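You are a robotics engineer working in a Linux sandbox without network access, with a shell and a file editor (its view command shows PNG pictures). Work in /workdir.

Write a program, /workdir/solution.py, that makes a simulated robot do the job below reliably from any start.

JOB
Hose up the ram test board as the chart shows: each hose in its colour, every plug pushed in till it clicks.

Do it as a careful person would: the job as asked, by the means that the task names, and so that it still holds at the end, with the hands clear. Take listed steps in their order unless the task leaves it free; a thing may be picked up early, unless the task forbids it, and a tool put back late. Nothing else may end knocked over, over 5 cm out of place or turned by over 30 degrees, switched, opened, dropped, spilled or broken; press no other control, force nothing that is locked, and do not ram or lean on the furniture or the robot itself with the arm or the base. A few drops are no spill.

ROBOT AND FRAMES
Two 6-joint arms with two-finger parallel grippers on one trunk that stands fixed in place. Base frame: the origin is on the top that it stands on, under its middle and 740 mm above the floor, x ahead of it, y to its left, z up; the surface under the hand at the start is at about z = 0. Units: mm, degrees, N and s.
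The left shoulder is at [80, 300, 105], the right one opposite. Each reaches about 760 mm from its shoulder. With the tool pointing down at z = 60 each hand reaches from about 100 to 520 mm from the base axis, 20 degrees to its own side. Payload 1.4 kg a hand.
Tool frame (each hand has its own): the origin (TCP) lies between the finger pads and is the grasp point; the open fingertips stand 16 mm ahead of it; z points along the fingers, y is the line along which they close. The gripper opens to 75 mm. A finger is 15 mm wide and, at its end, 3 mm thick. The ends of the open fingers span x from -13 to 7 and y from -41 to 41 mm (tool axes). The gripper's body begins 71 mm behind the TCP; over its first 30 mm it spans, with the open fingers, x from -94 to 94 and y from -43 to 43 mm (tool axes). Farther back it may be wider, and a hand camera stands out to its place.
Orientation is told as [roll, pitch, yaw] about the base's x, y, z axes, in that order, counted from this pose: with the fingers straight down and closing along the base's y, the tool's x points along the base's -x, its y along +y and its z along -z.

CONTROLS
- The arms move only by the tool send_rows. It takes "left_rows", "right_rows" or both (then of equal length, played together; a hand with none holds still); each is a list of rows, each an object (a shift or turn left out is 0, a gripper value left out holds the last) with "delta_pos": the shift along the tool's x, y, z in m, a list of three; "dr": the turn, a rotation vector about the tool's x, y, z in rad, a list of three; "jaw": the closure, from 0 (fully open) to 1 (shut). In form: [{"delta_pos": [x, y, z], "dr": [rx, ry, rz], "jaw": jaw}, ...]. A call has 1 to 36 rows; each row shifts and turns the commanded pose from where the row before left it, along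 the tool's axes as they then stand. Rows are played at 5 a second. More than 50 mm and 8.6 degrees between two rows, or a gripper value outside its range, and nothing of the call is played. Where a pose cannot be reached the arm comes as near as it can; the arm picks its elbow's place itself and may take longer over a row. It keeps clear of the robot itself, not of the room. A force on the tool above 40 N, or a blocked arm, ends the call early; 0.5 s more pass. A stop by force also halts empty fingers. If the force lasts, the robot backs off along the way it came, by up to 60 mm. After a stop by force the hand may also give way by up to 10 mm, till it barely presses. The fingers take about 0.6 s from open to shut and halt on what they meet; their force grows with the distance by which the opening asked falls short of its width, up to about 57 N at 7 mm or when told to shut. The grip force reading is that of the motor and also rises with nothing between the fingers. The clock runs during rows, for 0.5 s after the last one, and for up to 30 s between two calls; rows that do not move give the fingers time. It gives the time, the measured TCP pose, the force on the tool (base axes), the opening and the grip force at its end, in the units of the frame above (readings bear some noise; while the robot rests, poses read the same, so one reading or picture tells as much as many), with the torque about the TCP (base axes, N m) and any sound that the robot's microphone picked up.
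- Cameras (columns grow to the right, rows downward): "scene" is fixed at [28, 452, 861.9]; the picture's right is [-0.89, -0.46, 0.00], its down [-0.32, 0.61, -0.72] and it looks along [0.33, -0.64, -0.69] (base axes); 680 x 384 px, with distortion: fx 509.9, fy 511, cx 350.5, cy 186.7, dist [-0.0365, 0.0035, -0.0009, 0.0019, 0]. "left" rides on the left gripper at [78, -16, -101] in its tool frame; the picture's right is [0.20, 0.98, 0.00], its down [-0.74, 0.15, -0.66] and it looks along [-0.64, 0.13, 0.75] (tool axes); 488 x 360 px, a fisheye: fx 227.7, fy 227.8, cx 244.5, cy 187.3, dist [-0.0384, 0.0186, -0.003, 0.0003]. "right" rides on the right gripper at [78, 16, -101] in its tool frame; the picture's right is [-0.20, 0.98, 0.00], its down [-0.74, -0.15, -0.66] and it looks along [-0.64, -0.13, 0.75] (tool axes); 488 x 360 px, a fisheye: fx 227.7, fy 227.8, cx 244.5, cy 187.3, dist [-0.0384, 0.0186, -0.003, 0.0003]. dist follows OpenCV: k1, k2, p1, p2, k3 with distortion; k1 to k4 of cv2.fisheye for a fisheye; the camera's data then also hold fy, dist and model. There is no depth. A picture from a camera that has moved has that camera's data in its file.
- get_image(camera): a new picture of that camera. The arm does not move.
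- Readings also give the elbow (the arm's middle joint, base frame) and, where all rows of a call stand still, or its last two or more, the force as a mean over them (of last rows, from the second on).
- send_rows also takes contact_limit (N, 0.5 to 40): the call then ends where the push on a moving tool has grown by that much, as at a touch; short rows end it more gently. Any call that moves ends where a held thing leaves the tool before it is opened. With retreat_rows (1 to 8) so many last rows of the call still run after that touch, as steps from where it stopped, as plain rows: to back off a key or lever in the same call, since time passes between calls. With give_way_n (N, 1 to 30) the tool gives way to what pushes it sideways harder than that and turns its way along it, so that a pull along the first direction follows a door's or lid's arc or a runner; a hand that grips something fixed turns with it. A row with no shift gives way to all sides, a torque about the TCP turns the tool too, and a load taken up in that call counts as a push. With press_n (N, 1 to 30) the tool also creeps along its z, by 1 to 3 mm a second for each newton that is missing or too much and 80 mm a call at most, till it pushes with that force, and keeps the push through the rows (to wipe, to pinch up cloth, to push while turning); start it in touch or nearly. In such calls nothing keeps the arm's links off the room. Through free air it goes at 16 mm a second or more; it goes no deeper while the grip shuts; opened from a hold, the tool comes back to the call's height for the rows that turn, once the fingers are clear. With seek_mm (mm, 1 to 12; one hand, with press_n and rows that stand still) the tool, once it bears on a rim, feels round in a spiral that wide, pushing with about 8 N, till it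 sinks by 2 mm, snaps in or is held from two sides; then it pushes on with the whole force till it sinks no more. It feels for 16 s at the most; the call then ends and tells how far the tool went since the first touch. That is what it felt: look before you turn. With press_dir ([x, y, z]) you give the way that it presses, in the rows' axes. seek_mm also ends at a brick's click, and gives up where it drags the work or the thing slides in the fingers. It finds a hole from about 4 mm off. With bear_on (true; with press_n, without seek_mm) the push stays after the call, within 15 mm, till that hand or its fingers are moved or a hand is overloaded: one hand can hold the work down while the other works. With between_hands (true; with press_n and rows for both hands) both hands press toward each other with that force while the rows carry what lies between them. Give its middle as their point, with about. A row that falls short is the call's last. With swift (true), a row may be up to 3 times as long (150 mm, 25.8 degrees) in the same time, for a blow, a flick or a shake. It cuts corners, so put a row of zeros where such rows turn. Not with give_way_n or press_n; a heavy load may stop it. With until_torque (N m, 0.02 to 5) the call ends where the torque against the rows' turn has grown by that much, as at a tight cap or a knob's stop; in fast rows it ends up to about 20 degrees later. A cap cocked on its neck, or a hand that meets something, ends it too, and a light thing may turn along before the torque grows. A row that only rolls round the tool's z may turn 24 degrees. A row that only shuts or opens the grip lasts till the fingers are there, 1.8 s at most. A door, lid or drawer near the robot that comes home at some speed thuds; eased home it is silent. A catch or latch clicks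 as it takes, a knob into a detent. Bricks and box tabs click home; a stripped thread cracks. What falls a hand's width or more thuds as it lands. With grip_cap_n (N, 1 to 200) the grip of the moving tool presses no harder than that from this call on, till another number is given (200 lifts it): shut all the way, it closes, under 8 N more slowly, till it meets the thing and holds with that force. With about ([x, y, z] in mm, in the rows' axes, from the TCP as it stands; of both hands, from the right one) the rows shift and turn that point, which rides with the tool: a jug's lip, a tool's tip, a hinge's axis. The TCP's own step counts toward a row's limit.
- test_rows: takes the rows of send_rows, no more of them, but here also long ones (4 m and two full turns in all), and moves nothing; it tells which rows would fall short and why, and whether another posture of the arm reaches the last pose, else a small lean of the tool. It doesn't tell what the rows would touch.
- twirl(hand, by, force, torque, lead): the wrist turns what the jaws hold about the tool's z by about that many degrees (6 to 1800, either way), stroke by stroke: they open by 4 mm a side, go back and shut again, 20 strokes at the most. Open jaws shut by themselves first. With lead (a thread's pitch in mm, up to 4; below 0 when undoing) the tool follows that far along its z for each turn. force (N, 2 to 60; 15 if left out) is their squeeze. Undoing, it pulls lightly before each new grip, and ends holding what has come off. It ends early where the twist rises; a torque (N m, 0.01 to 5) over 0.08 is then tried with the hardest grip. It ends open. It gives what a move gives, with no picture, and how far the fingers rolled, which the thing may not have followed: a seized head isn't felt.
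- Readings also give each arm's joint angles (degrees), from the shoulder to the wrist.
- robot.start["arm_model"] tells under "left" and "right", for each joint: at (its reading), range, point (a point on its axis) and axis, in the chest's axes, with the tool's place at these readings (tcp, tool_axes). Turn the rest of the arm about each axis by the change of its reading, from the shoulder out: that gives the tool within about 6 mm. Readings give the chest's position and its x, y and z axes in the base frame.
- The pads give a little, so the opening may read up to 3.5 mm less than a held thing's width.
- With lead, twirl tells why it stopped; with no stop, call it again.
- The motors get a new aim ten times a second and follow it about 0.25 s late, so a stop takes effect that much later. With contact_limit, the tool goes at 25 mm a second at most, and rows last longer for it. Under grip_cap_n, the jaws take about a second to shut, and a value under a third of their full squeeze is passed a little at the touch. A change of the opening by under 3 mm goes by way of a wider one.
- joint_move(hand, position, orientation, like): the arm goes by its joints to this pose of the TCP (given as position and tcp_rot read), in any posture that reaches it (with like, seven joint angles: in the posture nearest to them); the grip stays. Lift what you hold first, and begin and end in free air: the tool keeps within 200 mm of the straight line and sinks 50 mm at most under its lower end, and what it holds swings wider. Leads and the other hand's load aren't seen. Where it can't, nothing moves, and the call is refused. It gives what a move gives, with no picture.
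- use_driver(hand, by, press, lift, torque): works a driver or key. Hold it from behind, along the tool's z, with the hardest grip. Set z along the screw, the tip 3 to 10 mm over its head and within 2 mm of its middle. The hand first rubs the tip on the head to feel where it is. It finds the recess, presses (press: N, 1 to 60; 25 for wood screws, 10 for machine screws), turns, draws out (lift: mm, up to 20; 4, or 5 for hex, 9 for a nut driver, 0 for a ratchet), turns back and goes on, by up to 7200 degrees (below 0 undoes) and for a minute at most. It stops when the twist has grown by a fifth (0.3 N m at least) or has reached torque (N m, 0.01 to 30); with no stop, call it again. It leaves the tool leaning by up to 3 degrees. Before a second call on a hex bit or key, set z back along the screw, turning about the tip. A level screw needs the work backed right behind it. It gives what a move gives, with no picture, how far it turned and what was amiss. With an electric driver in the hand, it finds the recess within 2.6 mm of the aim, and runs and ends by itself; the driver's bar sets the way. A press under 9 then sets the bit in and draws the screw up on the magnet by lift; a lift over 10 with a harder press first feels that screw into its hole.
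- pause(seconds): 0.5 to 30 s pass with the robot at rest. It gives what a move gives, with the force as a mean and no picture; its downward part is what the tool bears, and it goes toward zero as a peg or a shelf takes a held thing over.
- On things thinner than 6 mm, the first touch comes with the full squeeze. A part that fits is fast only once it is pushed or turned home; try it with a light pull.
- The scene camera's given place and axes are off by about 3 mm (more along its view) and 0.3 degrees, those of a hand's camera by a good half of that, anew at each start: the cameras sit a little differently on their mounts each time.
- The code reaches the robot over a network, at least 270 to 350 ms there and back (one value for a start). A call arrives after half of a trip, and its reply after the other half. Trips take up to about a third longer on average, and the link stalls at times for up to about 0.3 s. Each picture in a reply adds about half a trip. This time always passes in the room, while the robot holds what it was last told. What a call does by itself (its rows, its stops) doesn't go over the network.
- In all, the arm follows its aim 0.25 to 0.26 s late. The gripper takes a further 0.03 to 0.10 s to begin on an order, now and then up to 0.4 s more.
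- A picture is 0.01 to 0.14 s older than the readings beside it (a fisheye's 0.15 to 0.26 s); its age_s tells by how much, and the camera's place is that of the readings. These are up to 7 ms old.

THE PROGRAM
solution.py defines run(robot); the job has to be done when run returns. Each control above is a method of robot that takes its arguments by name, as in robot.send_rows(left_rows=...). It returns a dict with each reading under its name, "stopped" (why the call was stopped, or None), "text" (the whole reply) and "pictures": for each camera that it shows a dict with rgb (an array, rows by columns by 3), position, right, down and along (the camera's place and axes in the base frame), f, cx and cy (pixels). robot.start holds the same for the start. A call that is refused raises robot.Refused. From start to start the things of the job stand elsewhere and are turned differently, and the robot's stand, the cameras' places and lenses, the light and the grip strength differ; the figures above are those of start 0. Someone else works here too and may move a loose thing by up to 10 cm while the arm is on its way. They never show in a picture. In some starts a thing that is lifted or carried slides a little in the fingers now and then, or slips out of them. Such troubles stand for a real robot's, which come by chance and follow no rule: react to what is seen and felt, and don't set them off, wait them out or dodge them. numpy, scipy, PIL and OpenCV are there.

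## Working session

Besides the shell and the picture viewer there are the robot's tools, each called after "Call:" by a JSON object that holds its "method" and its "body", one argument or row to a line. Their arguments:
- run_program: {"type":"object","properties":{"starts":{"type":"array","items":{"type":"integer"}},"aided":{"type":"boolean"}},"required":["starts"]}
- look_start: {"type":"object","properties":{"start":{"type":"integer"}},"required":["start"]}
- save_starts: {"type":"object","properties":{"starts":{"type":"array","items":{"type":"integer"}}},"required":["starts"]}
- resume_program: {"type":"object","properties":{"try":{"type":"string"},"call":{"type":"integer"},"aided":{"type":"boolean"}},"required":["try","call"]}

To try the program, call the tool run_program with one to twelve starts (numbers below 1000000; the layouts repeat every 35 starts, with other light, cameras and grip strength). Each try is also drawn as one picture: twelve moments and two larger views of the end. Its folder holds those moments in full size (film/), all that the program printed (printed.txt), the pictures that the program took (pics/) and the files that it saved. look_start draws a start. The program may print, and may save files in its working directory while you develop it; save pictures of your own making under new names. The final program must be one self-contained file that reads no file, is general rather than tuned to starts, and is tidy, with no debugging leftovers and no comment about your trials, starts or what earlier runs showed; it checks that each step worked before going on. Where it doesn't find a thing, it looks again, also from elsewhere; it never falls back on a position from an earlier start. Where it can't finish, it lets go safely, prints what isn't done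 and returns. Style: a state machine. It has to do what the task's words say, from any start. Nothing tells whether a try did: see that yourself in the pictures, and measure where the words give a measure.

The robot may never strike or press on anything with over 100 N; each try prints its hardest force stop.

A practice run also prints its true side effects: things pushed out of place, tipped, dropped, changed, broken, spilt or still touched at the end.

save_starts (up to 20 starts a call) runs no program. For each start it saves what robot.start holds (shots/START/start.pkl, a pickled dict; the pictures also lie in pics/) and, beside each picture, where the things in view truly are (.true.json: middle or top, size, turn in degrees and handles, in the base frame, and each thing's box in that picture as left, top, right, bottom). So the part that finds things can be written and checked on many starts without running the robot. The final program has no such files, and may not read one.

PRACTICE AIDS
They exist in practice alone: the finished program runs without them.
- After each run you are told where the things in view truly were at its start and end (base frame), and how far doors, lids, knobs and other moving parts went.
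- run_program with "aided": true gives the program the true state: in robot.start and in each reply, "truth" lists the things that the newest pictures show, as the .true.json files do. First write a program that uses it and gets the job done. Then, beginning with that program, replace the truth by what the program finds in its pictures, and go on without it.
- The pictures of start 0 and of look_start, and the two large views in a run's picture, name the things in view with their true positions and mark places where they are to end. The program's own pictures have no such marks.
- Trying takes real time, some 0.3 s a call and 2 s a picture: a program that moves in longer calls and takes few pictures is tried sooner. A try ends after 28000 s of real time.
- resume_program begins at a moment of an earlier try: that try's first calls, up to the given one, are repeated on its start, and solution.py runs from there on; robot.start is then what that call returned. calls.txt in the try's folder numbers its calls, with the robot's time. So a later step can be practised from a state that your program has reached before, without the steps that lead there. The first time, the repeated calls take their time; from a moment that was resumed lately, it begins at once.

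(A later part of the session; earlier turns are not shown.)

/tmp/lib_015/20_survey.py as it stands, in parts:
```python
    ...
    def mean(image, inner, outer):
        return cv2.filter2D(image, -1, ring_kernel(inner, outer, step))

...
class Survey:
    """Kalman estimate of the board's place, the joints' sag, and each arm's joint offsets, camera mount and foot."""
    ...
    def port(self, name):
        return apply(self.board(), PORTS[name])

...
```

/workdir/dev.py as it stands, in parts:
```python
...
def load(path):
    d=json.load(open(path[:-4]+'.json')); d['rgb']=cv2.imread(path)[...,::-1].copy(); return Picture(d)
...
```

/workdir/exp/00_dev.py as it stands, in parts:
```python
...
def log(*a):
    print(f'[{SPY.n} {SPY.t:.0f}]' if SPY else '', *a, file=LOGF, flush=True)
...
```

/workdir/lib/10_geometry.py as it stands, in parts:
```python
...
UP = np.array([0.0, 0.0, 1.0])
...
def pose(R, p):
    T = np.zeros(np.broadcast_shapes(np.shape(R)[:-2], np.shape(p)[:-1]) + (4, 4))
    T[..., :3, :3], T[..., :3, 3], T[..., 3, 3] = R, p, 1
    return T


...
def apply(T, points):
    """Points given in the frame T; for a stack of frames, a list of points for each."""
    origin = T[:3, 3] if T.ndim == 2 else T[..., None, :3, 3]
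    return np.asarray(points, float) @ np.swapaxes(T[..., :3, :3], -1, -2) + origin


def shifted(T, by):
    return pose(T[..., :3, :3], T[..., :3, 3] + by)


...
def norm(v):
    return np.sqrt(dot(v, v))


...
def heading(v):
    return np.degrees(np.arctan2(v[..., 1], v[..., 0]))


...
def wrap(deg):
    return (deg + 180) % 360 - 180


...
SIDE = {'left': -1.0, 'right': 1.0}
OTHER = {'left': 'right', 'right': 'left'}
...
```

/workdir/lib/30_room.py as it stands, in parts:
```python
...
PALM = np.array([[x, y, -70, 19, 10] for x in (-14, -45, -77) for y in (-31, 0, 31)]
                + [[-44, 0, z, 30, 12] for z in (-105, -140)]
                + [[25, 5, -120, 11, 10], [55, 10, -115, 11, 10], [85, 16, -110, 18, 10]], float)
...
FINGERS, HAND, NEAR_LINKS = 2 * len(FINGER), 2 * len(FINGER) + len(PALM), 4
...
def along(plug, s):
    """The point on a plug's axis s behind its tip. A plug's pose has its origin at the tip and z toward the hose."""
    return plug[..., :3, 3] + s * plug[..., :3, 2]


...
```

View /workdir/view/a.png

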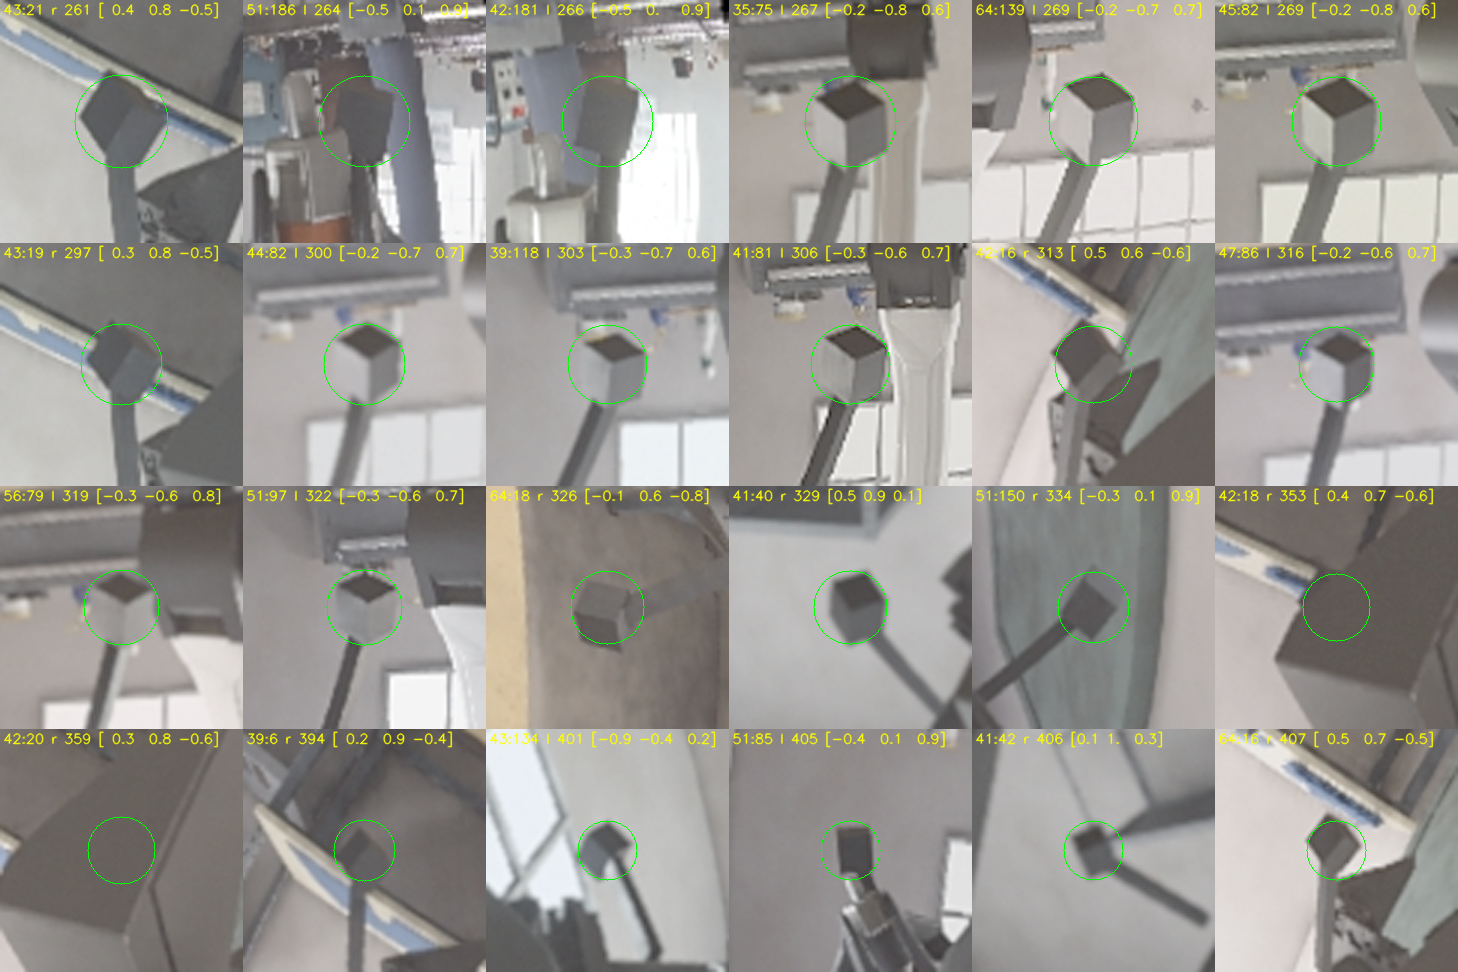

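```bash
cd /workdir && cat > q36.py <<'E'
from dev import *
import re
rows=[]
for d in sorted(glob.glob('/workdir/runs/016_start*')):
    s=int(d.split('start')[1]); P=pickle.load(open(d+'/pics.pkl','rb')); snaps=sorted(int(f.split('_')[-1][:-4]) for f in glob.glob(d+'/snap_*.pkl')); last=None
    for l in open(d+'/log.txt'):
        m=re.match(r'\[(\d+) \d+\]   PORT (\w+) (\w+) hd (\S+) slant (\S+) crowd (\S+) hover (\[.*?\]) lean (\[.*?\])',l)
        if not m: continue
        n=int(m[1]); k=max(q for q in P if q<=n)
        if k==last: continue
        last=k; a=P[k]; name,D,_,_=pickle.load(open(d+f'/snap_{max(q for q in snaps if q<k)}.pkl','rb')); S=Survey(a['mounts']); S.x=a['x']; T={}
        for h,(c,r) in zip(SIDE,a['arms']):
            parts=PALM[:,:3]*[1,SIDE[h],1]; Q=c[FINGERS:HAND]; R,_=Rot.align_vectors(Q-Q.mean(0),parts-parts.mean(0)); T[h]=pose(R.as_matrix(),Q.mean(0)-R.apply(parts.mean(0)))
        h=m[3]; A=shifted(T[h]@D[h]['grip'],-15*UP); o=OTHER[h]
        B=T[o]@D[o]['grip'] if D[o]['grip'] is not None else pose(np.eye(3),S.port(D['rig']['anchor'])-8*UP)
        v=along(B,60)-along(A,60); fa=wrap(heading(v)-heading(A[:3,0])); fb=wrap(heading(-v)-heading(B[:3,0])) if D[o]['grip'] is not None else 0
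        e=np.array(m[7][1:-1].split(),float)-[0,0,7]; 
        rows.append((norm(e),f'{s}:{n} {m[2]:5s} {h:5s} {name[5:]:6s} hd {m[4]:>4s} sl {m[5]} crowd {m[6]} dist {norm(v):.0f} dz {v[2]:.0f} phi {fa:.0f} {fb:.0f} err {e} lean {m[8]}'))
for _,r in sorted(rows,reverse=True): print(r)
E
python3 q36.py
```

```text
51:195 NOSE1 right first  hd   88 sl 52 crowd 2.25 dist 119 dz 43 phi 138 53 err [11.3  9.6  9.7] lean [-7.9 -0.9]
42:185 NOSE1 right first  hd  116 sl 52 crowd 0.96 dist 119 dz 49 phi 116 74 err [7.5 7.7 7. ] lean [-6.2 -1.5]
47:357 TAIL2 right first  hd   73 sl 60 crowd 0.00 dist 141 dz 50 phi 131 63 err [3.3 2.7 5.2] lean [-3.4  0.4]
56:285 TAIL2 right first  hd   77 sl 62 crowd 0.58 dist 140 dz 50 phi 122 51 err [2.8 2.1 4. ] lean [-2.9  0.1]
51:366 TAIL2 right first  hd   67 sl 62 crowd 0.00 dist 141 dz 61 phi 120 45 err [1.4 2.5 1.8] lean [-2.2 -0.1]
51:247 B1    left  second hd  -35 sl 56 crowd 0.00 dist 177 dz -17 phi 85 0 err [ 0.5 -1.2  2.7] lean [ 0.1 -0.1]
56:170 NOSE1 right first  hd   76 sl 52 crowd 0.00 dist 183 dz 83 phi 139 67 err [-0.2  2.8 -0.2] lean [ 0.1 -0.5]
47:317 A1    left  second hd  -11 sl 60 crowd 0.00 dist 112 dz -17 phi 18 0 err [ 0.9 -2.   1.1] lean [0.3 0. ]
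44:86 P     right first  hd   70 sl 56 crowd 0.00 dist 122 dz 81 phi 22 -54 err [-1.3  1.1 -1.7] lean [ 1.1 -0.4]
45:284 NOSE1 right first  hd   77 sl 52 crowd 0.00 dist 191 dz 83 phi 143 69 err [-1.2  1.5 -0.7] lean [ 0.7 -0.7]
47:305 TAIL1 right first  hd   75 sl 52 crowd 0.02 dist 136 dz 71 phi 118 51 err [-0.7  0.6 -1.8] lean [ 0.2 -0. ]
42:280 B1    left  second hd  -15 sl 56 crowd 0.26 dist 174 dz -19 phi 66 0 err [ 0.1 -0.4  1.9] lean [ 0.2 -0.2]
42:109 OUT   left  second hd  -35 sl 58 crowd 0.00 dist 92 dz -13 phi -56 0 err [-1.4 -0.6 -1.2] lean [ 0.4 -0.6]
44:169 NOSE1 right first  hd   76 sl 51 crowd 0.04 dist 187 dz 78 phi 150 68 err [0.2 1.3 1.3] lean [ 0.5 -0.5]
47:176 NOSE1 right first  hd   76 sl 52 crowd 0.00 dist 186 dz 80 phi 142 62 err [-1.   1.4 -0.5] lean [ 0.8 -0.6]
56:370 TAIL2 right first  hd   75 sl 56 crowd 0.00 dist 148 dz 68 phi 128 60 err [-0.1  1.7 -0.3] lean [-0.1 -0.4]
51:101 P     right first  hd   65 sl 56 crowd 0.00 dist 120 dz 70 phi 21 -49 err [-1.7  0.   0.1] lean [ 0.6 -0.2]
56:94 OUT   left  second hd  -35 sl 62 crowd 0.00 dist 92 dz -13 phi -54 0 err [-1.5  0.3  0.2] lean [ 0.6 -0.2]
35:89 OUT   left  second hd  -35 sl 63 crowd 0.00 dist 91 dz -16 phi -55 0 err [-0.7  0.2 -1.3] lean [ 0.6 -0.4]
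47:102 OUT   left  second hd  -45 sl 64 crowd 0.00 dist 93 dz -14 phi -45 0 err [-0.9  0.3 -1.1] lean [0.5 0.3]
56:83 P     right first  hd   65 sl 56 crowd 0.00 dist 127 dz 65 phi 43 -32 err [-1.3 -0.4  0.4] lean [ 0.7 -0.3]
47:90 P     right first  hd   70 sl 56 crowd 0.00 dist 125 dz 66 phi 26 -49 err [-0.5  0.2 -1.3] lean [ 0.8 -0.1]
44:249 NOSE1 right first  hd   76 sl 52 crowd 0.00 dist 191 dz 79 phi 143 69 err [-0.3  0.4 -1.3] lean [ 0.4 -0.4]
45:318 B1    left  second hd  -35 sl 56 crowd 0.00 dist 177 dz -18 phi 86 0 err [0.2 0.9 1. ] lean [0.2 0.1]
41:85 P     right first  hd   60 sl 56 crowd 0.00 dist 125 dz 71 phi 36 -46 err [ 0.7 -0.3  1.1] lean [ 0.5 -0.3]
56:382 A2    left  second hd  -20 sl 58 crowd 0.00 dist 119 dz -18 phi 41 0 err [ 0.5  1.  -0.7] lean [ 0.5 -0.3]
56:180 B1    left  second hd  -35 sl 56 crowd 0.00 dist 175 dz -17 phi 85 0 err [-1.   0.5 -0.6] lean [ 0.1 -0. ]
51:321 A1    left  second hd  -10 sl 61 crowd 0.00 dist 115 dz -17 phi 17 0 err [-0.4 -0.9  0.8] lean [ 0.  -0.1]
35:77 P     right first  hd   70 sl 56 crowd 0.00 dist 106 dz 67 phi 8 -76 err [-0.3  1.1 -0.3] lean [ 0.1 -0.2]
41:97 OUT   left  second hd  -35 sl 56 crowd 0.00 dist 92 dz -15 phi -54 0 err [-0.5  1.   0.2] lean [ 0.8 -0.4]
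47:232 B1    left  second hd  -35 sl 56 crowd 0.00 dist 176 dz -16 phi 85 0 err [-1.1  0.1  0. ] lean [ 0.6 -0.2]
45:175 NOSE1 right first  hd   75 sl 52 crowd 0.21 dist 179 dz 75 phi 144 69 err [-0.3 -0.7  0.8] lean [-0.1 -0.1]
43:98 P     right first  hd   15 sl 64 crowd 0.59 dist 99 dz 59 phi 73 -48 err [-0.7 -0.8 -0.2] lean [0.1 0.2]
51:310 TAIL1 right first  hd   75 sl 52 crowd 0.18 dist 138 dz 61 phi 113 54 err [-0.1  0.7 -0.8] lean [ 0.4 -0.4]
43:77 P     right first  hd   20 sl 64 crowd 0.00 dist 140 dz 61 phi 74 -55 err [-0.7  0.6  0.5] lean [0.2 0.3]
39:168 OUT   left  second hd  -35 sl 56 crowd 0.00 dist 91 dz -13 phi -55 0 err [ 0.6 -0.3 -0.8] lean [ 0.9 -0.1]
42:268 NOSE1 right first  hd  111 sl 52 crowd 0.00 dist 176 dz 79 phi 116 75 err [0.5 0.9 0.1] lean [-0.  -0.5]
64:141 P     right first  hd   65 sl 56 crowd 0.00 dist 111 dz 63 phi 36 -56 err [-0.1 -0.4  0.9] lean [ 0.2 -0.2]
44:97 OUT   left  second hd  -60 sl 64 crowd 0.00 dist 91 dz -15 phi -30 0 err [-0.3 -0.9 -0.1] lean [ 0.3 -0.1]
39:122 P     right first  hd   65 sl 58 crowd 0.00 dist 114 dz 56 phi 17 -61 err [-0.6  0.6  0.1] lean [ 0.5 -0.2]
56:223 TAIL1 right first  hd   75 sl 52 crowd 0.00 dist 143 dz 69 phi 112 45 err [ 0.  -0.8  0.1] lean [ 0.3 -0. ]
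43:88 P     right first  hd   25 sl 64 crowd 0.54 dist 139 dz 65 phi 70 -56 err [-0.1 -0.  -0.8] lean [0.3 0.4]
45:97 OUT   left  second hd  -50 sl 62 crowd 0.00 dist 92 dz -15 phi -41 0 err [-0.3 -0.2  0.7] lean [ 0.2 -0.2]
44:271 B1    left  second hd  -35 sl 65 crowd 0.00 dist 176 dz -16 phi 86 0 err [ 0.3 -0.1 -0.6] lean [ 0.2 -0.2]
45:86 P     right first  hd   65 sl 56 crowd 0.00 dist 117 dz 72 phi 24 -66 err [ 0.6 -0.2  0.2] lean [ 0.6 -0. ]
51:113 OUT   left  second hd  -35 sl 60 crowd 0.00 dist 92 dz -16 phi -56 0 err [-0.4 -0.4 -0.2] lean [ 0.2 -0.2]
43:147 P     right first  hd   15 sl 56 crowd 0.33 dist 117 dz 68 phi 87 -40 err [-0.3 -0.3 -0.4] lean [0.3 0.2]
64:153 OUT   left  second hd  -20 sl 56 crowd 0.00 dist 92 dz -13 phi -68 0 err [-0.4  0.3 -0.3] lean [ 0.4 -0.4]
43:175 OUT   left  second hd  -35 sl 56 crowd 0.00 dist 93 dz -12 phi -54 0 err [-0.2  0.4 -0.3] lean [ 0.2 -0.3]
56:234 A1    left  second hd   -5 sl 58 crowd 0.00 dist 113 dz -17 phi 12 0 err [ 0.2  0.3 -0.3] lean [ 0.3 -0.1]
42:87 P     right first  hd   30 sl 56 crowd 0.00 dist 124 dz 68 phi 58 -57 err [-0.  -0.1  0.3] lean [0.3 0.5]
```

```bash
cd /workdir && for s in 43 40 64; do echo "== $s"; grep -v "exact\|  found\|felt\|inspect \|  held\|edge" runs/016_start$s/log.txt | cut -c1-210 | sed -n '4,$p' | head -95; done
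```

```text
== 43
[41 135] STATE pick ('black', 'OUT', 'P') [] 
[50 171]   take right op 15.0 hd -0 slant 64 at [-6.8  0.  12.4] tipz 1.9 crowd 0.93
[53 184] STATE show ('black', 'OUT', 'P') ['right'] 
[60 212] STATE hand_over ('black', 'OUT', 'P') ['right'] 
[70 253]   take left op 14.5 hd -24 slant 56 at [-8.1  0.   6.8] tipz 102.7 crowd 0.28
[70 253]   twist 25 holder at [225.6 -28.3 287.7] rise 67 hd 101
[70 253] STATE plug_first ('black', 'OUT', 'P') ['left', 'right'] 
[77 272]   PORT P right hd 20 slant 64 crowd 0.00 hover [-0.7  0.6  7.5] lean [0.2 0.3] op 15.0  truth [-3.8  0.8  1.5] z 73.0 tilt 3
[79 282]    call send_rows  {'right hand out of reach, approached as far as the arm can': "row 4 (row 4: the arm would meet the robot's body; short by 10.0 mm and 3.0 degrees)"}
[79 282]    CUT hard 10@0 right [ 78. -40. 162.  10. 139.  34.] tcp [ 214. -119.   64.] slack 13; crowd 0.90 path [[77.0, -39.0, 164.0, 12.0, 137.0, 34.0], [77.0, -38.0, 168.0, 19.0, 132.0, 34.0], [78.0, -37.0,
[80 284]    call send_rows  {'right hand out of reach, approached as far as the arm can': "row 3 (row 3: the arm would meet the robot's body; short by 8.0 mm and 0.0 degrees)"}
[80 284]    CUT hard 10@0 right [ 77. -40. 162.  11. 139.  34.] tcp [ 214. -120.   64.] slack 13; crowd 0.90 path [[78.0, -41.0, 162.0, 11.0, 139.0, 34.0], [78.0, -41.0, 161.0, 13.0, 139.0, 34.0], [78.0, -42.0,
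[80 284]   SETBACK plug_first a move was cut short line [1479, 1451, 762, 1682, 861] ['push_in', 'move', 'play', 'play']
[80 284] STATE plug_first ('black', 'OUT', 'P') ['left', 'right'] 
[81 287]    sync right [-0.2  0.2 -0.2 -0.7  0.9  0.3] 3.3
[88 306]   PORT P right hd 25 slant 64 crowd 0.54 hover [-0.1 -0.   6.2] lean [0.3 0.4] op 15.0  truth [-3.9  0.4  0.8] z 71.0 tilt 1
[90 316]    call send_rows  {'right hand out of reach, approached as far as the arm can': "row 3 (row 3: the arm would meet the robot's body; short by 13.0 mm and 3.0 degrees)"}
[90 316]    CUT hard 7@0 right [ 74. -44. 165.   7. 133.  27.] tcp [ 217. -120.   61.] slack 10; crowd 0.90 path [[73.0, -44.0, 167.0, 10.0, 130.0, 26.0], [74.0, -43.0, 171.0, 18.0, 127.0, 26.0], [75.0, -42.0, 
[91 317]    call send_rows  {'right hand out of reach, approached as far as the arm can': "row 2 (row 2: the arm would meet the robot's body; short by 7.0 mm and 0.0 degrees)"}
[91 317]    CUT hard 7@0 right [ 74. -44. 165.   7. 133.  27.] tcp [ 217. -120.   61.] slack 10; crowd 0.90 path [[74.0, -44.0, 165.0, 7.0, 133.0, 27.0], [74.0, -45.0, 163.0, 9.0, 133.0, 27.0], [74.0, -46.0, 16
[91 317]   SETBACK plug_first a move was cut short line [1479, 1451, 762, 1682, 861] ['push_in', 'move', 'play', 'play']
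[91 317] STATE plug_first ('black', 'OUT', 'P') ['left', 'right'] 
[92 320]    sync right [ 0.  -0.6 -0.1 -0.1  0.4  0. ] 3.1
[98 341]   PORT P right hd 15 slant 64 crowd 0.59 hover [-0.7 -0.8  6.8] lean [0.1 0.2] op 15.0  truth [-4.5 -0.1  1.2] z 72.0 tilt 8
[101 354]    push 14 [ 1.2  0.1 -5.1] lean [-0.9 -0.6] op 15.0  truth [-3.8 -0.2  1.1] z 60.0 tilt 12
[102 357]    call send_rows  {'right hand out of reach, approached as far as the arm can': "row 6 (row 6: the arm would meet the robot's body; short by 9.0 mm and 2.0 degrees)"}
[102 357]    CUT hard 4@15 right [ 80. -35. 161.  12. 145.  43.] tcp [ 213. -119.   58.] slack 14; crowd 0.90 path [[79.0, -34.0, 161.0, 16.0, 141.0, 42.0], [80.0, -30.0, 164.0, 26.0, 133.0, 42.0], [79.0, -36.0
[104 360]    sync right [-0.3  0.1 -0.3 -0.2  0.5  0.5] 1.1
[108 370]   PORT P right hd 15 slant 64 crowd 0.70 hover [-1.  -0.7  5.1] lean [0.6 0.4] op 15.0  truth [-4.4 -0.3  0.9] z 70.0 tilt 11
[112 391]    push 14 [ 0.   0.1 -4.2] lean [-2.1 -2. ] op 15.0  truth [-4.4 -0.1  0.2] z 60.0 tilt 18
[113 394]    call send_rows  {'right hand out of reach, approached as far as the arm can': "row 6 (row 6: the arm would meet the robot's body; short by 10.0 mm and 2.0 degrees)"}
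[113 394]    CUT hard 5@15 right [ 81. -37. 163.  10. 145.  42.] tcp [ 212. -120.   59.] slack 12; crowd 0.90 path [[79.0, -34.0, 161.0, 16.0, 142.0, 42.0], [80.0, -30.0, 164.0, 26.0, 133.0, 42.0], [79.0, -36.0
[114 395]    call send_rows  {'right hand out of reach, approached as far as the arm can': "row 2 (row 2: the arm would meet the robot's body; short by 4.0 mm and 0.0 degrees)"}
[114 395]    CUT hard 5@15 right [ 81. -37. 163.  11. 145.  42.] tcp [ 212. -120.   59.] slack 12; crowd 0.90 path [[81.0, -37.0, 162.0, 11.0, 145.0, 42.0], [81.0, -38.0, 161.0, 13.0, 145.0, 42.0], [81.0, -39.0
[114 395]   SETBACK plug_first a move was cut short line [1479, 1451, 762, 1682, 861] ['push_in', 'move', 'play', 'play']
[114 395] STATE let_go ('black', 'OUT', 'P') ['left', 'right'] 
[115 397]    sync right [-0.1 -0.2 -0.2 -0.5  1.1  0.3] 1.9
[119 412] STATE show ('black', 'OUT', 'P') ['left'] 
[128 452] STATE hand_over ('black', 'OUT', 'P') ['left'] 
[140 496]   take right op 15.3 hd 59 slant 56 at [-8.5  0.   7. ] tipz 129.1 crowd 0.32
[140 496]   twist 43 holder at [246.2 137.  372.7] rise 17 hd -150
[140 496] STATE plug_first ('black', 'OUT', 'P') ['left', 'right'] 
[147 522]   PORT P right hd 15 slant 56 crowd 0.33 hover [-0.3 -0.3  6.6] lean [0.3 0.2] op 15.3  truth [-0.6  0.3 -0.6] z 70.0 tilt 1
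[149 532]    call send_rows  {'right hand out of reach, approached as far as the arm can': "row 4 (row 4: the arm would meet the robot's body; short by 4.0 mm and 1.0 degrees)"}
[149 532]    CUT hard 1@0 right [ 73. -32. 154.  20. 134.  41.] tcp [ 217. -118.   57.] slack 21; crowd 0.90 path [[73.0, -32.0, 156.0, 23.0, 132.0, 41.0], [73.0, -31.0, 159.0, 28.0, 127.0, 42.0], [74.0, -29.0,
[151 535]    sync right [ 0.   0.2 -0.2 -0.4  0.5  0.1] 1.1
[154 541]   PORT P right hd 15 slant 56 crowd 0.76 hover [-1.3 -0.2  6.9] lean [0.3 0.4] op 15.3  truth [ 0.4  0.1 -0.9] z 70.0 tilt 2
[157 560]    call send_rows  {'right hand out of reach, approached as far as the arm can': "row 4 (row 4: the arm would meet the robot's body; short by 6.0 mm and 1.0 degrees)"}
[157 560]    CUT hard 2@0 right [ 73. -32. 155.  20. 134.  42.] tcp [ 217. -119.   58.] slack 20; crowd 0.90 path [[73.0, -32.0, 156.0, 23.0, 132.0, 42.0], [73.0, -30.0, 159.0, 28.0, 128.0, 42.0], [74.0, -29.0,
[159 562]    sync right [ 0.   0.1 -0.1 -0.4  0.4  0.3] 1.1
[162 569]   PORT P right hd 15 slant 56 crowd 0.89 hover [-3.4 -0.4  6.8] lean [7.4 0.5] op 15.3  truth [-0.1  0.2 -0.7] z 70.0 tilt 5
[165 588]    call send_rows  {'right hand out of reach, approached as far as the arm can': "row 5 (row 5: the arm would meet the robot's body; short by 6.0 mm and 1.0 degrees)"}
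[165 588]    CUT hard -2@0 arm 10@46 right [ 68. -29. 150.  25. 126.  41.] tcp [ 218. -119.   55.] slack 25; crowd 1.97 path [[68.0, -28.0, 150.0, 28.0, 125.0, 41.0], [68.0, -27.0, 153.0, 34.0, 121.0, 41.0], [6
[167 591] STATE plug_second ('black', 'OUT', 'P') ['left'] P
[168 593]    sync right [-0.1 -0.2  0.   0.   0.   0. ] 1.2
[175 612]   PORT OUT left hd -35 slant 56 crowd 0.00 hover [-0.2  0.4  6.7] lean [ 0.2 -0.3] op 13.4  truth [-0.7  1.3  0.3] z 71.0 tilt 2
[177 626]    push 14 [ 0.2 -1.4 -7.7] lean [-0.2  0.6] op 13.4 snap
[190 666] STATE pick ('orange', 'B1', 'NOSE1') [] 
[199 700]   take right op 12.1 hd 0 slant -88 at [-4.2  0.  10.5] tipz 2.1 crowd 0.62
[201 708] STATE show ('orange', 'B1', 'NOSE1') ['right'] 
[208 741] STATE hand_over ('orange', 'B1', 'NOSE1') ['right'] 
[221 791]   take left op 14.5 hd -140 slant 56 at [-7.3  0.   6.4] tipz 54.3 crowd 0.23
[221 791]   twist 0 holder at [175.7  21.3 404.2] rise -56 hd -134
[221 791] STATE let_go ('orange', 'B1', 'NOSE1') ['left', 'right'] 
[225 809] STATE show ('orange', 'B1', 'NOSE1') ['left'] 
[232 838] STATE hand_over ('orange', 'B1', 'NOSE1') ['left'] 
[236 854] NO ROUTE from right [  40.   21.   75.   68.   38. -107.] tcp [325.  58. 185.] slack 11; crowd 0.43 
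   to soft 8@29 right [ 85.   8. 122.  22. 156. 100.] tcp [226.  59.  96.] slack 18; crowd 0.00
[236 854]   take right op 45.1 hd -218 
[236 854]   SETBACK hand_over there is no free way for the arm line [1400, 1642, 1272, 971, 1579, 964] ['take', 'take', 'travel', 'route', 'route']
[236 854] STATE show ('orange', 'B1', 'NOSE1') ['left'] 
[245 890] STATE hand_over ('orange', 'B1', 'NOSE1') ['left'] 
[259 938]   take right op 40.2 hd 19 
[259 938]   SETBACK hand_over the fingers did not shut on the plug alone line [1400, 1642, 1288] ['take', 'take']
[259 938] STATE show ('orange', 'B1', 'NOSE1') ['left'] 
[260 945]    call send_rows  {'heard': 'pop, pop'}
[266 966] STATE hand_over ('orange', 'B1', 'NOSE1') ['left'] 
[273 997]   take right op 44.8 hd 41 
[273 997]   SETBACK hand_over the orange plug has moved line [1400, 1642, 1279] ['take', 'take']
[273 997] STATE show ('orange', 'B1', 'NOSE1') ['left'] 
[280 1028] STATE hand_over ('orange', 'B1', 'NOSE1') ['left'] 
[287 1058]   take right op 44.8 hd 38 
[287 1058]   SETBACK hand_over the orange plug has moved line [1400, 1642, 1279] ['take', 'take']
[287 1058] STATE show ('orange', 'B1', 'NOSE1') ['left'] 
[296 1096] STATE hand_over ('orange', 'B1', 'NOSE1') ['left'] 
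[309 1142]   take right op 39.9 hd 41 
[309 1142]   SETBACK hand_over the fingers did not shut on the plug alone line [1400, 1642, 1288] ['take', 'take']
[309 1142] STATE show ('orange', 'B1', 'NOSE1') ['left'] 
[316 1172] STATE hand_over ('orange', 'B1', 'NOSE1') ['left'] 
[333 1228]   take right op 39.9 hd 18 
[333 1228]   SETBACK hand_over the fingers did not shut on the plug alone line [1400, 1642, 1288] ['take', 'take']
[333 1228] STATE show ('orange', 'B1', 'NOSE1') ['left'] 
[342 1262] STATE hand_over ('orange', 'B1', 'NOSE1') ['left'] 
[346 1276] NO ROUTE from right [ 37.  17.  82.  53.  32. -95.] tcp [348.  57. 204.] slack 23; crowd 0.03 
   to soft 1@29 right [ 81.   3. 122.  18. 146.  90.] tcp [237.  65. 117.] slack 28; crowd 0.20
== 40
[55 192] STATE pick ('black', 'OUT', 'P') [] 
[61 215]   SETBACK pick the plug cannot be reached line [1301] []
[63 224] STATE pick ('black', 'OUT', 'P') [] 
[73 265]   take left op 12.1 hd -16 slant -72 at [-3.7  0.   8.7] tipz -3.3 crowd 1.57
[76 279] STATE show ('black', 'OUT', 'P') ['left'] 
[83 309] NO ROUTE from right [ 66. -32. 146.  35. 159.  82.] tcp [ 281. -161.  133.] slack 19; crowd 0.00 
   to right [14. 16. 80. 79. 96. 66.] tcp [ 399. -196.  148.] slack 9; crowd 0.31
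[83 309]   lost; truth [([224, -172, 327], -94, 91), ([358, -162, 63], -167, 6)]
[83 309]   SETBACK show there is no free way for the arm line [1386, 1628, 1256, 1018, 971, 1579, 964] ['inspect', 'inspect', 'view', 'travel', 'route', 'route']
[83 309] STATE show ('black', 'OUT', 'P') ['left'] 
[90 344] STATE hand_over ('black', 'OUT', 'P') ['left'] 
[105 414]   take right op 15.1 hd 37 slant 56 at [-5.1  0.   7.8] tipz 113.4 crowd 0.33
[105 414]   twist 0 holder at [ 201.3 -221.6  371. ] rise 9 hd 13
[105 414] STATE let_go ('black', 'OUT', 'P') ['left', 'right'] 
[110 434] STATE show ('black', 'OUT', 'P') ['right'] 
[118 466] STATE hand_over ('black', 'OUT', 'P') ['right'] 
[130 514]   take left op 40.1 hd -45 
[130 514]   SETBACK hand_over the fingers did not shut on the plug alone line [1400, 1642, 1288] ['take', 'take']
[130 514] STATE show ('black', 'OUT', 'P') ['right'] 
[137 542] STATE hand_over ('black', 'OUT', 'P') ['right'] 
[150 586]   take left op 40.1 hd -51 
[150 586]   SETBACK hand_over the fingers did not shut on the plug alone line [1400, 1642, 1288] ['take', 'take']
[150 586] STATE show ('black', 'OUT', 'P') ['right'] 
[157 618] STATE hand_over ('black', 'OUT', 'P') ['right'] 
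[163 645]   take left op 45.1 hd -47 
[163 645]   SETBACK hand_over the black plug has moved line [1400, 1642, 1279] ['take', 'take']
[163 645] STATE show ('black', 'OUT', 'P') ['right'] 
[174 685]   lost; truth [([258, 45, 146], -172, 35), ([344, -31, 381], -105, 62)]
[174 685]   SETBACK show the black plug is not where it was expected line [1386, 1628, 1266] ['inspect', 'inspect']
[174 685] STATE show ('black', 'OUT', 'P') ['right'] 
[182 718] STATE hand_over ('black', 'OUT', 'P') ['right'] 
[200 792]   take left op 40.3 hd -29 
[200 792]   SETBACK hand_over the fingers did not shut on the plug alone line [1400, 1642, 1288] ['take', 'take']
[200 792] STATE finish ('black', 'OUT', 'P') ['right'] 
[202 795]    call send_rows  {'heard': 'thud'}
[202 795] NO ROUTE from arm 13@46 left [ 76.  -3. 112.  66. 128.  39.] tcp [203.  81. 121.] slack 22; crowd 0.81 
   to left [-35. -25. 122.  41.  90.   0.] tcp [304. 461. 167.] slack 47; crowd 0.00
[202 795]   SETBACK finish there is no free way for the arm line [1527, 990, 971, 1579, 964] ['rest', 'travel', 'route', 'route']
[202 795] END left 5 real 1845 cpu 152
== 64
[49 177] STATE pick ('black', 'OUT', 'P') [] 
[62 230]   take left op 11.9 hd -17 slant -80 at [-4.6  0.  13.1] tipz 2.6 crowd 1.08
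[64 238] STATE show ('black', 'OUT', 'P') ['left'] 
[74 287] STATE hand_over ('black', 'OUT', 'P') ['left'] 
[85 341]   take right op 45.1 hd 25 
[85 341]   SETBACK hand_over a pose is out of reach line [1400, 1642, 1282, 768, 760] ['take', 'take', 'settle', 'move']
[85 341] STATE show ('black', 'OUT', 'P') ['left'] 
[93 372] STATE hand_over ('black', 'OUT', 'P') ['left'] 
[107 433]   take right op 14.9 hd 47 slant 56 at [-3.9  0.   7.6] tipz 88.5 crowd 0.29
[107 433]   twist 0 holder at [ 188.6 -217.2  383.5] rise -17 hd -18
[107 433] STATE let_go ('black', 'OUT', 'P') ['left', 'right'] 
[112 455] STATE show ('black', 'OUT', 'P') ['right'] 
[122 497] STATE hand_over ('black', 'OUT', 'P') ['right'] 
[135 558]   take left op 14.8 hd -33 slant 56 at [-7.5  0.   7.6] tipz 33.1 crowd 0.00
[135 558]   twist 7 holder at [424.2 112.1 202.9] rise 66 hd 114
[135 558] STATE plug_first ('black', 'OUT', 'P') ['left', 'right'] 
[141 576]   PORT P right hd 65 slant 56 crowd 0.00 hover [-0.1 -0.4  7.9] lean [ 0.2 -0.2] op 14.8  truth [-1.7 -1.7 -0.9] z 71.0 tilt 3
[143 589]    push 14 [ 1.6 -0.2 -7.5] lean [ 0.3 -0.1] op 14.7 snap
[145 592] STATE plug_second ('black', 'OUT', 'P') ['left'] P
[153 615]   PORT OUT left hd -20 slant 56 crowd 0.00 hover [-0.4  0.3  6.7] lean [ 0.4 -0.4] op 14.5  truth [0.1 0.4 0.3] z 71.0 tilt 2
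[154 618]    call send_rows  {'left hand out of reach, approached as far as the arm can': "row 9 (row 9: the arm would meet the robot's body; short by 7.0 mm and 0.0 degrees)"}
[154 618]    CUT hard 12@0 left [ 82. -42. 156.  32. 136.  47.] tcp [171. 129.  67.] slack 19; crowd 0.90 path [[83.0, -41.0, 154.0, 34.0, 137.0, 48.0], [86.0, -40.0, 155.0, 37.0, 138.0, 52.0], [80.0, -41.0, 15
[156 621]    sync left [ 0.1  0.2 -0.1  0.3  0.   0. ] 1.1
[158 625]   PORT OUT left hd -20 slant 56 crowd 0.77 hover [-0.8  0.9  6.4] lean [ 0.3 -0.1] op 14.3  truth [ 0.1  0.6 -0.4] z 70.0 tilt 2
[159 628]    call send_rows  {'left hand out of reach, approached as far as the arm can': "row 8 (row 8: the arm would meet the robot's body; short by 6.0 mm and 0.0 degrees)"}
[159 628]    CUT hard 11@0 left [ 83. -41. 155.  32. 137.  48.] tcp [171. 129.  66.] slack 20; crowd 0.90 path [[84.0, -41.0, 154.0, 34.0, 138.0, 49.0], [80.0, -41.0, 157.0, 30.0, 134.0, 44.0], [81.0, -41.0, 15
[161 630]    sync left [-0.1 -0.1  0.1  0.   0.  -0.1] 1.0
[165 640]   PORT OUT left hd -20 slant 56 crowd 0.52 hover [-3.7  1.   6.7] lean [ 7.4 -0.6] op 14.0  truth [-0.5  0.3 -0.6] z 70.0 tilt 8
[168 658]    call send_rows  {'left hand out of reach, approached as far as the arm can': "row 2 (row 2: the arm would meet the robot's body; short by 7.0 mm and 2.0 degrees)"}
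[168 658]    CUT hard 7@15 left [ 77. -37. 151.  35. 129.  45.] tcp [173. 128.  64.] slack 24; crowd 0.90 path [[76.0, -37.0, 152.0, 36.0, 127.0, 45.0], [77.0, -35.0, 155.0, 42.0, 123.0, 45.0], [78.0, -36.0, 15
[170 661]    sync left [ 0.   0.1 -0.1  0.3 -0.2  0.4] 1.1
[174 671]   PORT OUT left hd -20 slant 56 crowd 0.56 hover [2.9 0.8 6.6] lean [-6.4 -0.9] op 13.3  truth [0.2 0.3 0.6] z 71.0 tilt 9
[175 674]    call send_rows  {'left hand out of reach, approached as far as the arm can': "row 8 (row 8: the arm would meet the robot's body; short by 7.0 mm and 0.0 degrees)"}
[175 674]    CUT hard 11@15 left [ 88. -43. 159.  28. 144.  47.] tcp [171. 130.  66.] slack 16; crowd 0.90 path [[89.0, -43.0, 158.0, 30.0, 146.0, 50.0], [84.0, -43.0, 161.0, 24.0, 142.0, 44.0], [86.0, -43.0, 1
[177 676]    REFUSED joint_move it found no way there; nothing moved
[177 676]    sync left [0. 0. 0. 0. 0. 0.] 0.0
[181 686]   PORT OUT left hd -19 slant 56 crowd 0.72 hover [-0.5  0.8  5.2] lean [ 0.7 -1.1] op 13.2  truth [ 0.1  0.1 -0.2] z 69.0 tilt 2
[182 689]    call send_rows  {'left hand out of reach, approached as far as the arm can': "row 8 (row 8: the arm would meet the robot's body; short by 7.0 mm and 0.0 degrees)"}
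[182 689]    CUT hard 9@0 left [ 82. -41. 155.  32. 136.  47.] tcp [171. 129.  65.] slack 20; crowd 0.90 path [[84.0, -40.0, 152.0, 36.0, 138.0, 50.0], [79.0, -41.0, 155.0, 30.0, 134.0, 43.0], [81.0, -40.0, 155
[184 692]   SETBACK plug_second the plug does not go into OUT line [1487, 1455] ['push_in']
[184 692] STATE lay_down ('black', 'OUT', 'P') ['left'] P
[185 696]    sync left [ 0.   0.1 -0.1  0.4 -1.  -0.3] 3.4
[190 712] STATE pick ('black', 'OUT', 'P') [] P
[198 732]   lost; truth [([158, 197, 22], -53, 19), ([181, 36, 57], -178, 3)]
[198 732]   SETBACK pick the black plug is not where it was expected line [1298, 1628, 1266] ['inspect', 'inspect']
[200 739] STATE pick ('black', 'OUT', 'P') [] P
[216 799]   take right op 26.9 hd 22 
[216 799]   SETBACK pick the fingers did not shut on the plug alone line [1302, 1642, 1288] ['take', 'take']
[220 810] STATE pick ('black', 'OUT', 'P') [] P
[225 834]   SETBACK pick the plug cannot be reached line [1301] []
[232 875] STATE pick ('black', 'OUT', 'P') [] P
[241 914]   lost; truth [([121, 177, 20], -32, 16), ([179, 36, 57], 175, 5)]
[241 914]   SETBACK pick the black plug is not where it was expected line [1298, 1628, 1266] ['inspect', 'inspect']
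[243 921] STATE pick ('black', 'OUT', 'P') [] P
[259 993]   take right op 27.2 hd -257 
[259 993]   SETBACK pick the fingers did not shut on the plug alone line [1302, 1642, 1288] ['take', 'take']
[259 993] STATE finish ('black', 'OUT', 'P') [] P
[260 999] END left 5 real 2213 cpu 175
```

```bash
cd /workdir; ls exp; grep -l test_rows exp/* old/* 2>/dev/null; grep -rh "test_rows" runs/*/calls.txt | head -3; grep -rh "would" runs/00[1-6]*/log.txt runs/00[1-6]*/printed.txt 2>/dev/null | cut -c1-400 | awk 'NR%7==1' | head -14; cat exp/e8.py; cat mk.sh mk_all.sh; wc -l mock.py mock_extra.py
```

```text
00_dev.py
e1.py
e2.py
e3.py
e4.py
e5.py
e6.py
e7.py
e8.py
exp/e4.py
3 2.6 s test_rows
3 8.5 s test_rows
4 8.9 s test_rows
{'stopped': None, 'text': 'right hand would fall short: row 1 (row 1: joint 4 at its end (1 is at the shoulder); short by 596.0 mm and 0.0 degrees; no clear posture reaches the last pose from here)', 'right hand would fall short': 'row 1 (row 1: joint 4 at its end (1 is at the shoulder); short by 596.0 mm and 0.0 degrees; no clear posture reaches the last pose from here)', 'truth': [{'name': 'blac

def run(robot): main(robot, 1400, 7)
#!/bin/bash
cd /workdir; cat lib/*.py exp/00_dev.py exp/$1.py > solution.py; python3 -c "import ast;ast.parse(open('solution.py').read())"
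#!/bin/bash
cd /workdir; echo "$@" | tr ' ' '\n' | OMP_NUM_THREADS=1 OPENBLAS_NUM_THREADS=1 xargs -P2 -I{} sh -c 'python3 mock.py {} > /tmp/mock{}.out 2>&1'
for s in "$@"; do echo "$s: $(grep -h 'hoses known' /tmp/mock$s.out) $(grep -E 'STATE' /tmp/mock_start$s/log.txt | grep -v -E 'calibrate|find_board' | awk '{print $4}' | sed 's/hand_over/H/;s/pick/p/;s/plug_first/1/;s/plug_second/2/;s/let_go/LG/;s/lay_down/LD/;s/finish/F/' | tr -d '\n') $(tail -1 /tmp/mock_start$s/log.txt)"; grep SETBACK /tmp/mock_start$s/log.txt | cut -d' ' -f5- | cut -c1-110| sort | uniq -c; done
  43 mock.py
  24 mock_extra.py
  67 total
```

```bash
cd /workdir && grep -h "out of reach" runs/01[0-6]*/log.txt | sed 's/.*(row [0-9-]*: //; s/; short.*//; s/rows [0-9-]*//' | cut -c1-140 | sort | uniq -c | sort -rn | head; cat mock.py mock_extra.py
```

```text
     37 the arm would meet the robot's body
      6 the arm would meet the other arm
      6 the arm can't take that pose from this posture
      2 joint 4 at its end (1 is at the shoulder)
      1 [85 341]   SETBACK hand_over a pose is out of reach line [1400, 1642, 1282, 768, 760] ['take', 'take', 'settle', 'move']
"""Kinematic mock: no pictures, the survey learns the true board at once."""
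import sys,os,pickle,json,glob,runpy,numpy as np
st=int(sys.argv[1]); os.makedirs(f'/tmp/mock_start{st}',exist_ok=True); os.chdir(f'/tmp/mock_start{st}')
if os.path.exists('log.txt'): os.remove('log.txt')
G={}; exec(compile(open("/workdir/solution.py").read(),"/workdir/solution.py","exec"),G); globals().update({k:v for k,v in G.items() if not k.startswith('__')})
BOARDS={**{k:(230,-120) for k in(7,34)},28:(228,-166),29:(242,-22),8:(284,-169),26:(284,-169),0:(385,-270),30:(385,-270),6:(385,-215),33:(385,-215),18:(340,-226),**{k:(383,-70) for k in(4,21,24,32)},31:(380,-120),**{k:(338,-122) for k in(16,17,25)},1:(336,-166)}
B=BOARDS.get(st%35,(385,30))
class Mock:
    class Refused(Exception): pass
    def __init__(s):
        s.start=pickle.load(open(f'/workdir/shots/{st%35}/start.pkl','rb')); s.t=0
        s.start['truth']=list({(t['name'],tuple(t['centre'])):t for f in glob.glob(f'/workdir/shots/{st%35}/pics/*.true.json') for t in json.load(open(f))['things']}.values())
        s.T={h:forward(h,np.delete(s.start[h+'_joint angles'],2)) for h in SIDE}; s.o={h:75 for h in SIDE}
        s.M={h:inv(s.T[h])@Picture(s.start['pictures'][h]).T for h in SIDE}
    def rep(s):
        r=dict(s.start,t=round(s.t,1),stopped=None,text='',pictures={})
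        for h in SIDE: r[h+'_joint angles']=np.insert(inverse(h,s.T[h]),2,0).tolist(); r[h+'_opening']=s.o[h]; r[h+'_position']=s.T[h][:3,3].tolist()
        return r
    def send_rows(s,**kw):
        for h in SIDE:
            rows=kw.get(h+'_rows',[]); assert len(rows)<=36
            for r in rows:
                d=np.array(r.get('delta_pos',[0,0,0]))*1000; a=np.degrees(r.get('dr',[0,0,0])); assert norm(d)<50 and norm(a)<8.6,(d,a)
                s.T[h]=nudged(s.T[h],np.r_[a,d])
                if slack(inverse(h,s.T[h]))<-2: log('LIMIT',h,inverse(h,s.T[h]))
                if 'jaw' in r: assert 0<=r['jaw']<=1; s.o[h]=max(75*(1-r['jaw']),14.9)
            n=len(rows) or locals().get('n',0)
        s.t+=.8+.2*n; r=s.rep()
        if sys._getframe(5).f_code.co_name=='push' or sys._getframe(4).f_code.co_name=='push': r['heard']='snap'
        return r
    def pause(s,seconds): s.t+=seconds; return s.rep()
    def get_image(s,camera):
        p=dict(s.start['pictures'][camera]); s.t+=.4
        if camera in SIDE:
            T=s.T[camera]@s.M[camera]; p.update(position=T[:3,3],right=T[:3,0],down=T[:3,1],along=T[:3,2],rgb=p['rgb']*0+100)
        return dict(stopped=None,pictures={camera:p},truth=s.start['truth'])
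def learn(self,hand,q,picture,free,reach):
    picture.T=self.camera(hand,q,self.x); uv=picture.project(PORT_POINTS[free]+[*B,0]); n=int(((uv[:,1]>5)&(uv[:,1]<150)&(abs(uv[:,0]-244)<190)).sum())
    if n<(7 if reach>100 else 3): return 0
    self.x[:2]=B; return n
Survey.wobble=0; Survey.learn=learn
if os.path.exists('/workdir/mock_extra.py'): exec(open('/workdir/mock_extra.py').read())
m=Mock(); run(m); print('mock ok',st,round(m.t))
# oracle world for the kinematic mock
W={'loose':[], 'free':None}
for t in {tuple(t['centre']):t for t in Mock().start['truth'] if t['name'].endswith('air hose')}.values():
    c=np.array(t['corners'],float); i,j=np.unravel_index(norm(c[:,None]-c).argmax(),(4,4)); ax=unit((c[j]-c[i])*[1,1,0])
    if not any(h[0]==t['name'].split()[0] and norm(h[1][0][:3,3]+h[1][1][:3,3]-c[i]-c[j])<25 for h in W['loose']):
        W['loose'].append((t['name'].split()[0],[plug_pose(c[i]*[1,1,0]+7.5*UP-11*ax,ax),plug_pose(c[j]*[1,1,0]+7.5*UP+11*ax,-ax)]))
def world(colour):
    J=G['JOB']; out=[p for c,ps in W['loose'] if c==colour for p in ps]
    if J.rig.dangling: a=J.arms[J.rig.dangling]; out.append(pose(np.eye(3),hanging(a.tool()@a.grip,np.array([30,-45,15]))[0]))
    if W['free'] is not None and colour==J.colour: out.append(W['free'])
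    return out
def find_plugs(pictures,colour,points,axes,count,level=False):
    return [(0.9,p) for p in world(colour) if len(points) and norm((points-along(p,31))[:,:2 if len(pictures)==1 else 3]).min()<6]
G['find_plugs']=find_plugs; G['_refine']=lambda pictures,colour,plug,level=False: plug; G['score_of']=lambda *a: 0.9; G['clutter']=lambda *a: 0
_t=G['_take']
def _take(self,hand,plug,*a):
    _t(self,hand,plug,*a); W['loose']=[h for h in W['loose'] if min(norm(p[:3,3]-plug[:3,3]) for p in h[1])>1]; W['free']=None
G['_take']=_take
_ld=Job.lay_down
def lay_down(self):
    r=_ld(self); W['free']=self.leads[-1][1]; return r
Job.lay_down=lay_down
G['shares']=lambda rgb:None; G['pickle']=type('P',(),{'dump':staticmethod(lambda *a:None)}); G['PATIENCE']=5
if len(W['loose'])!=5: print('hoses known',[h[0] for h in W['loose']])
```

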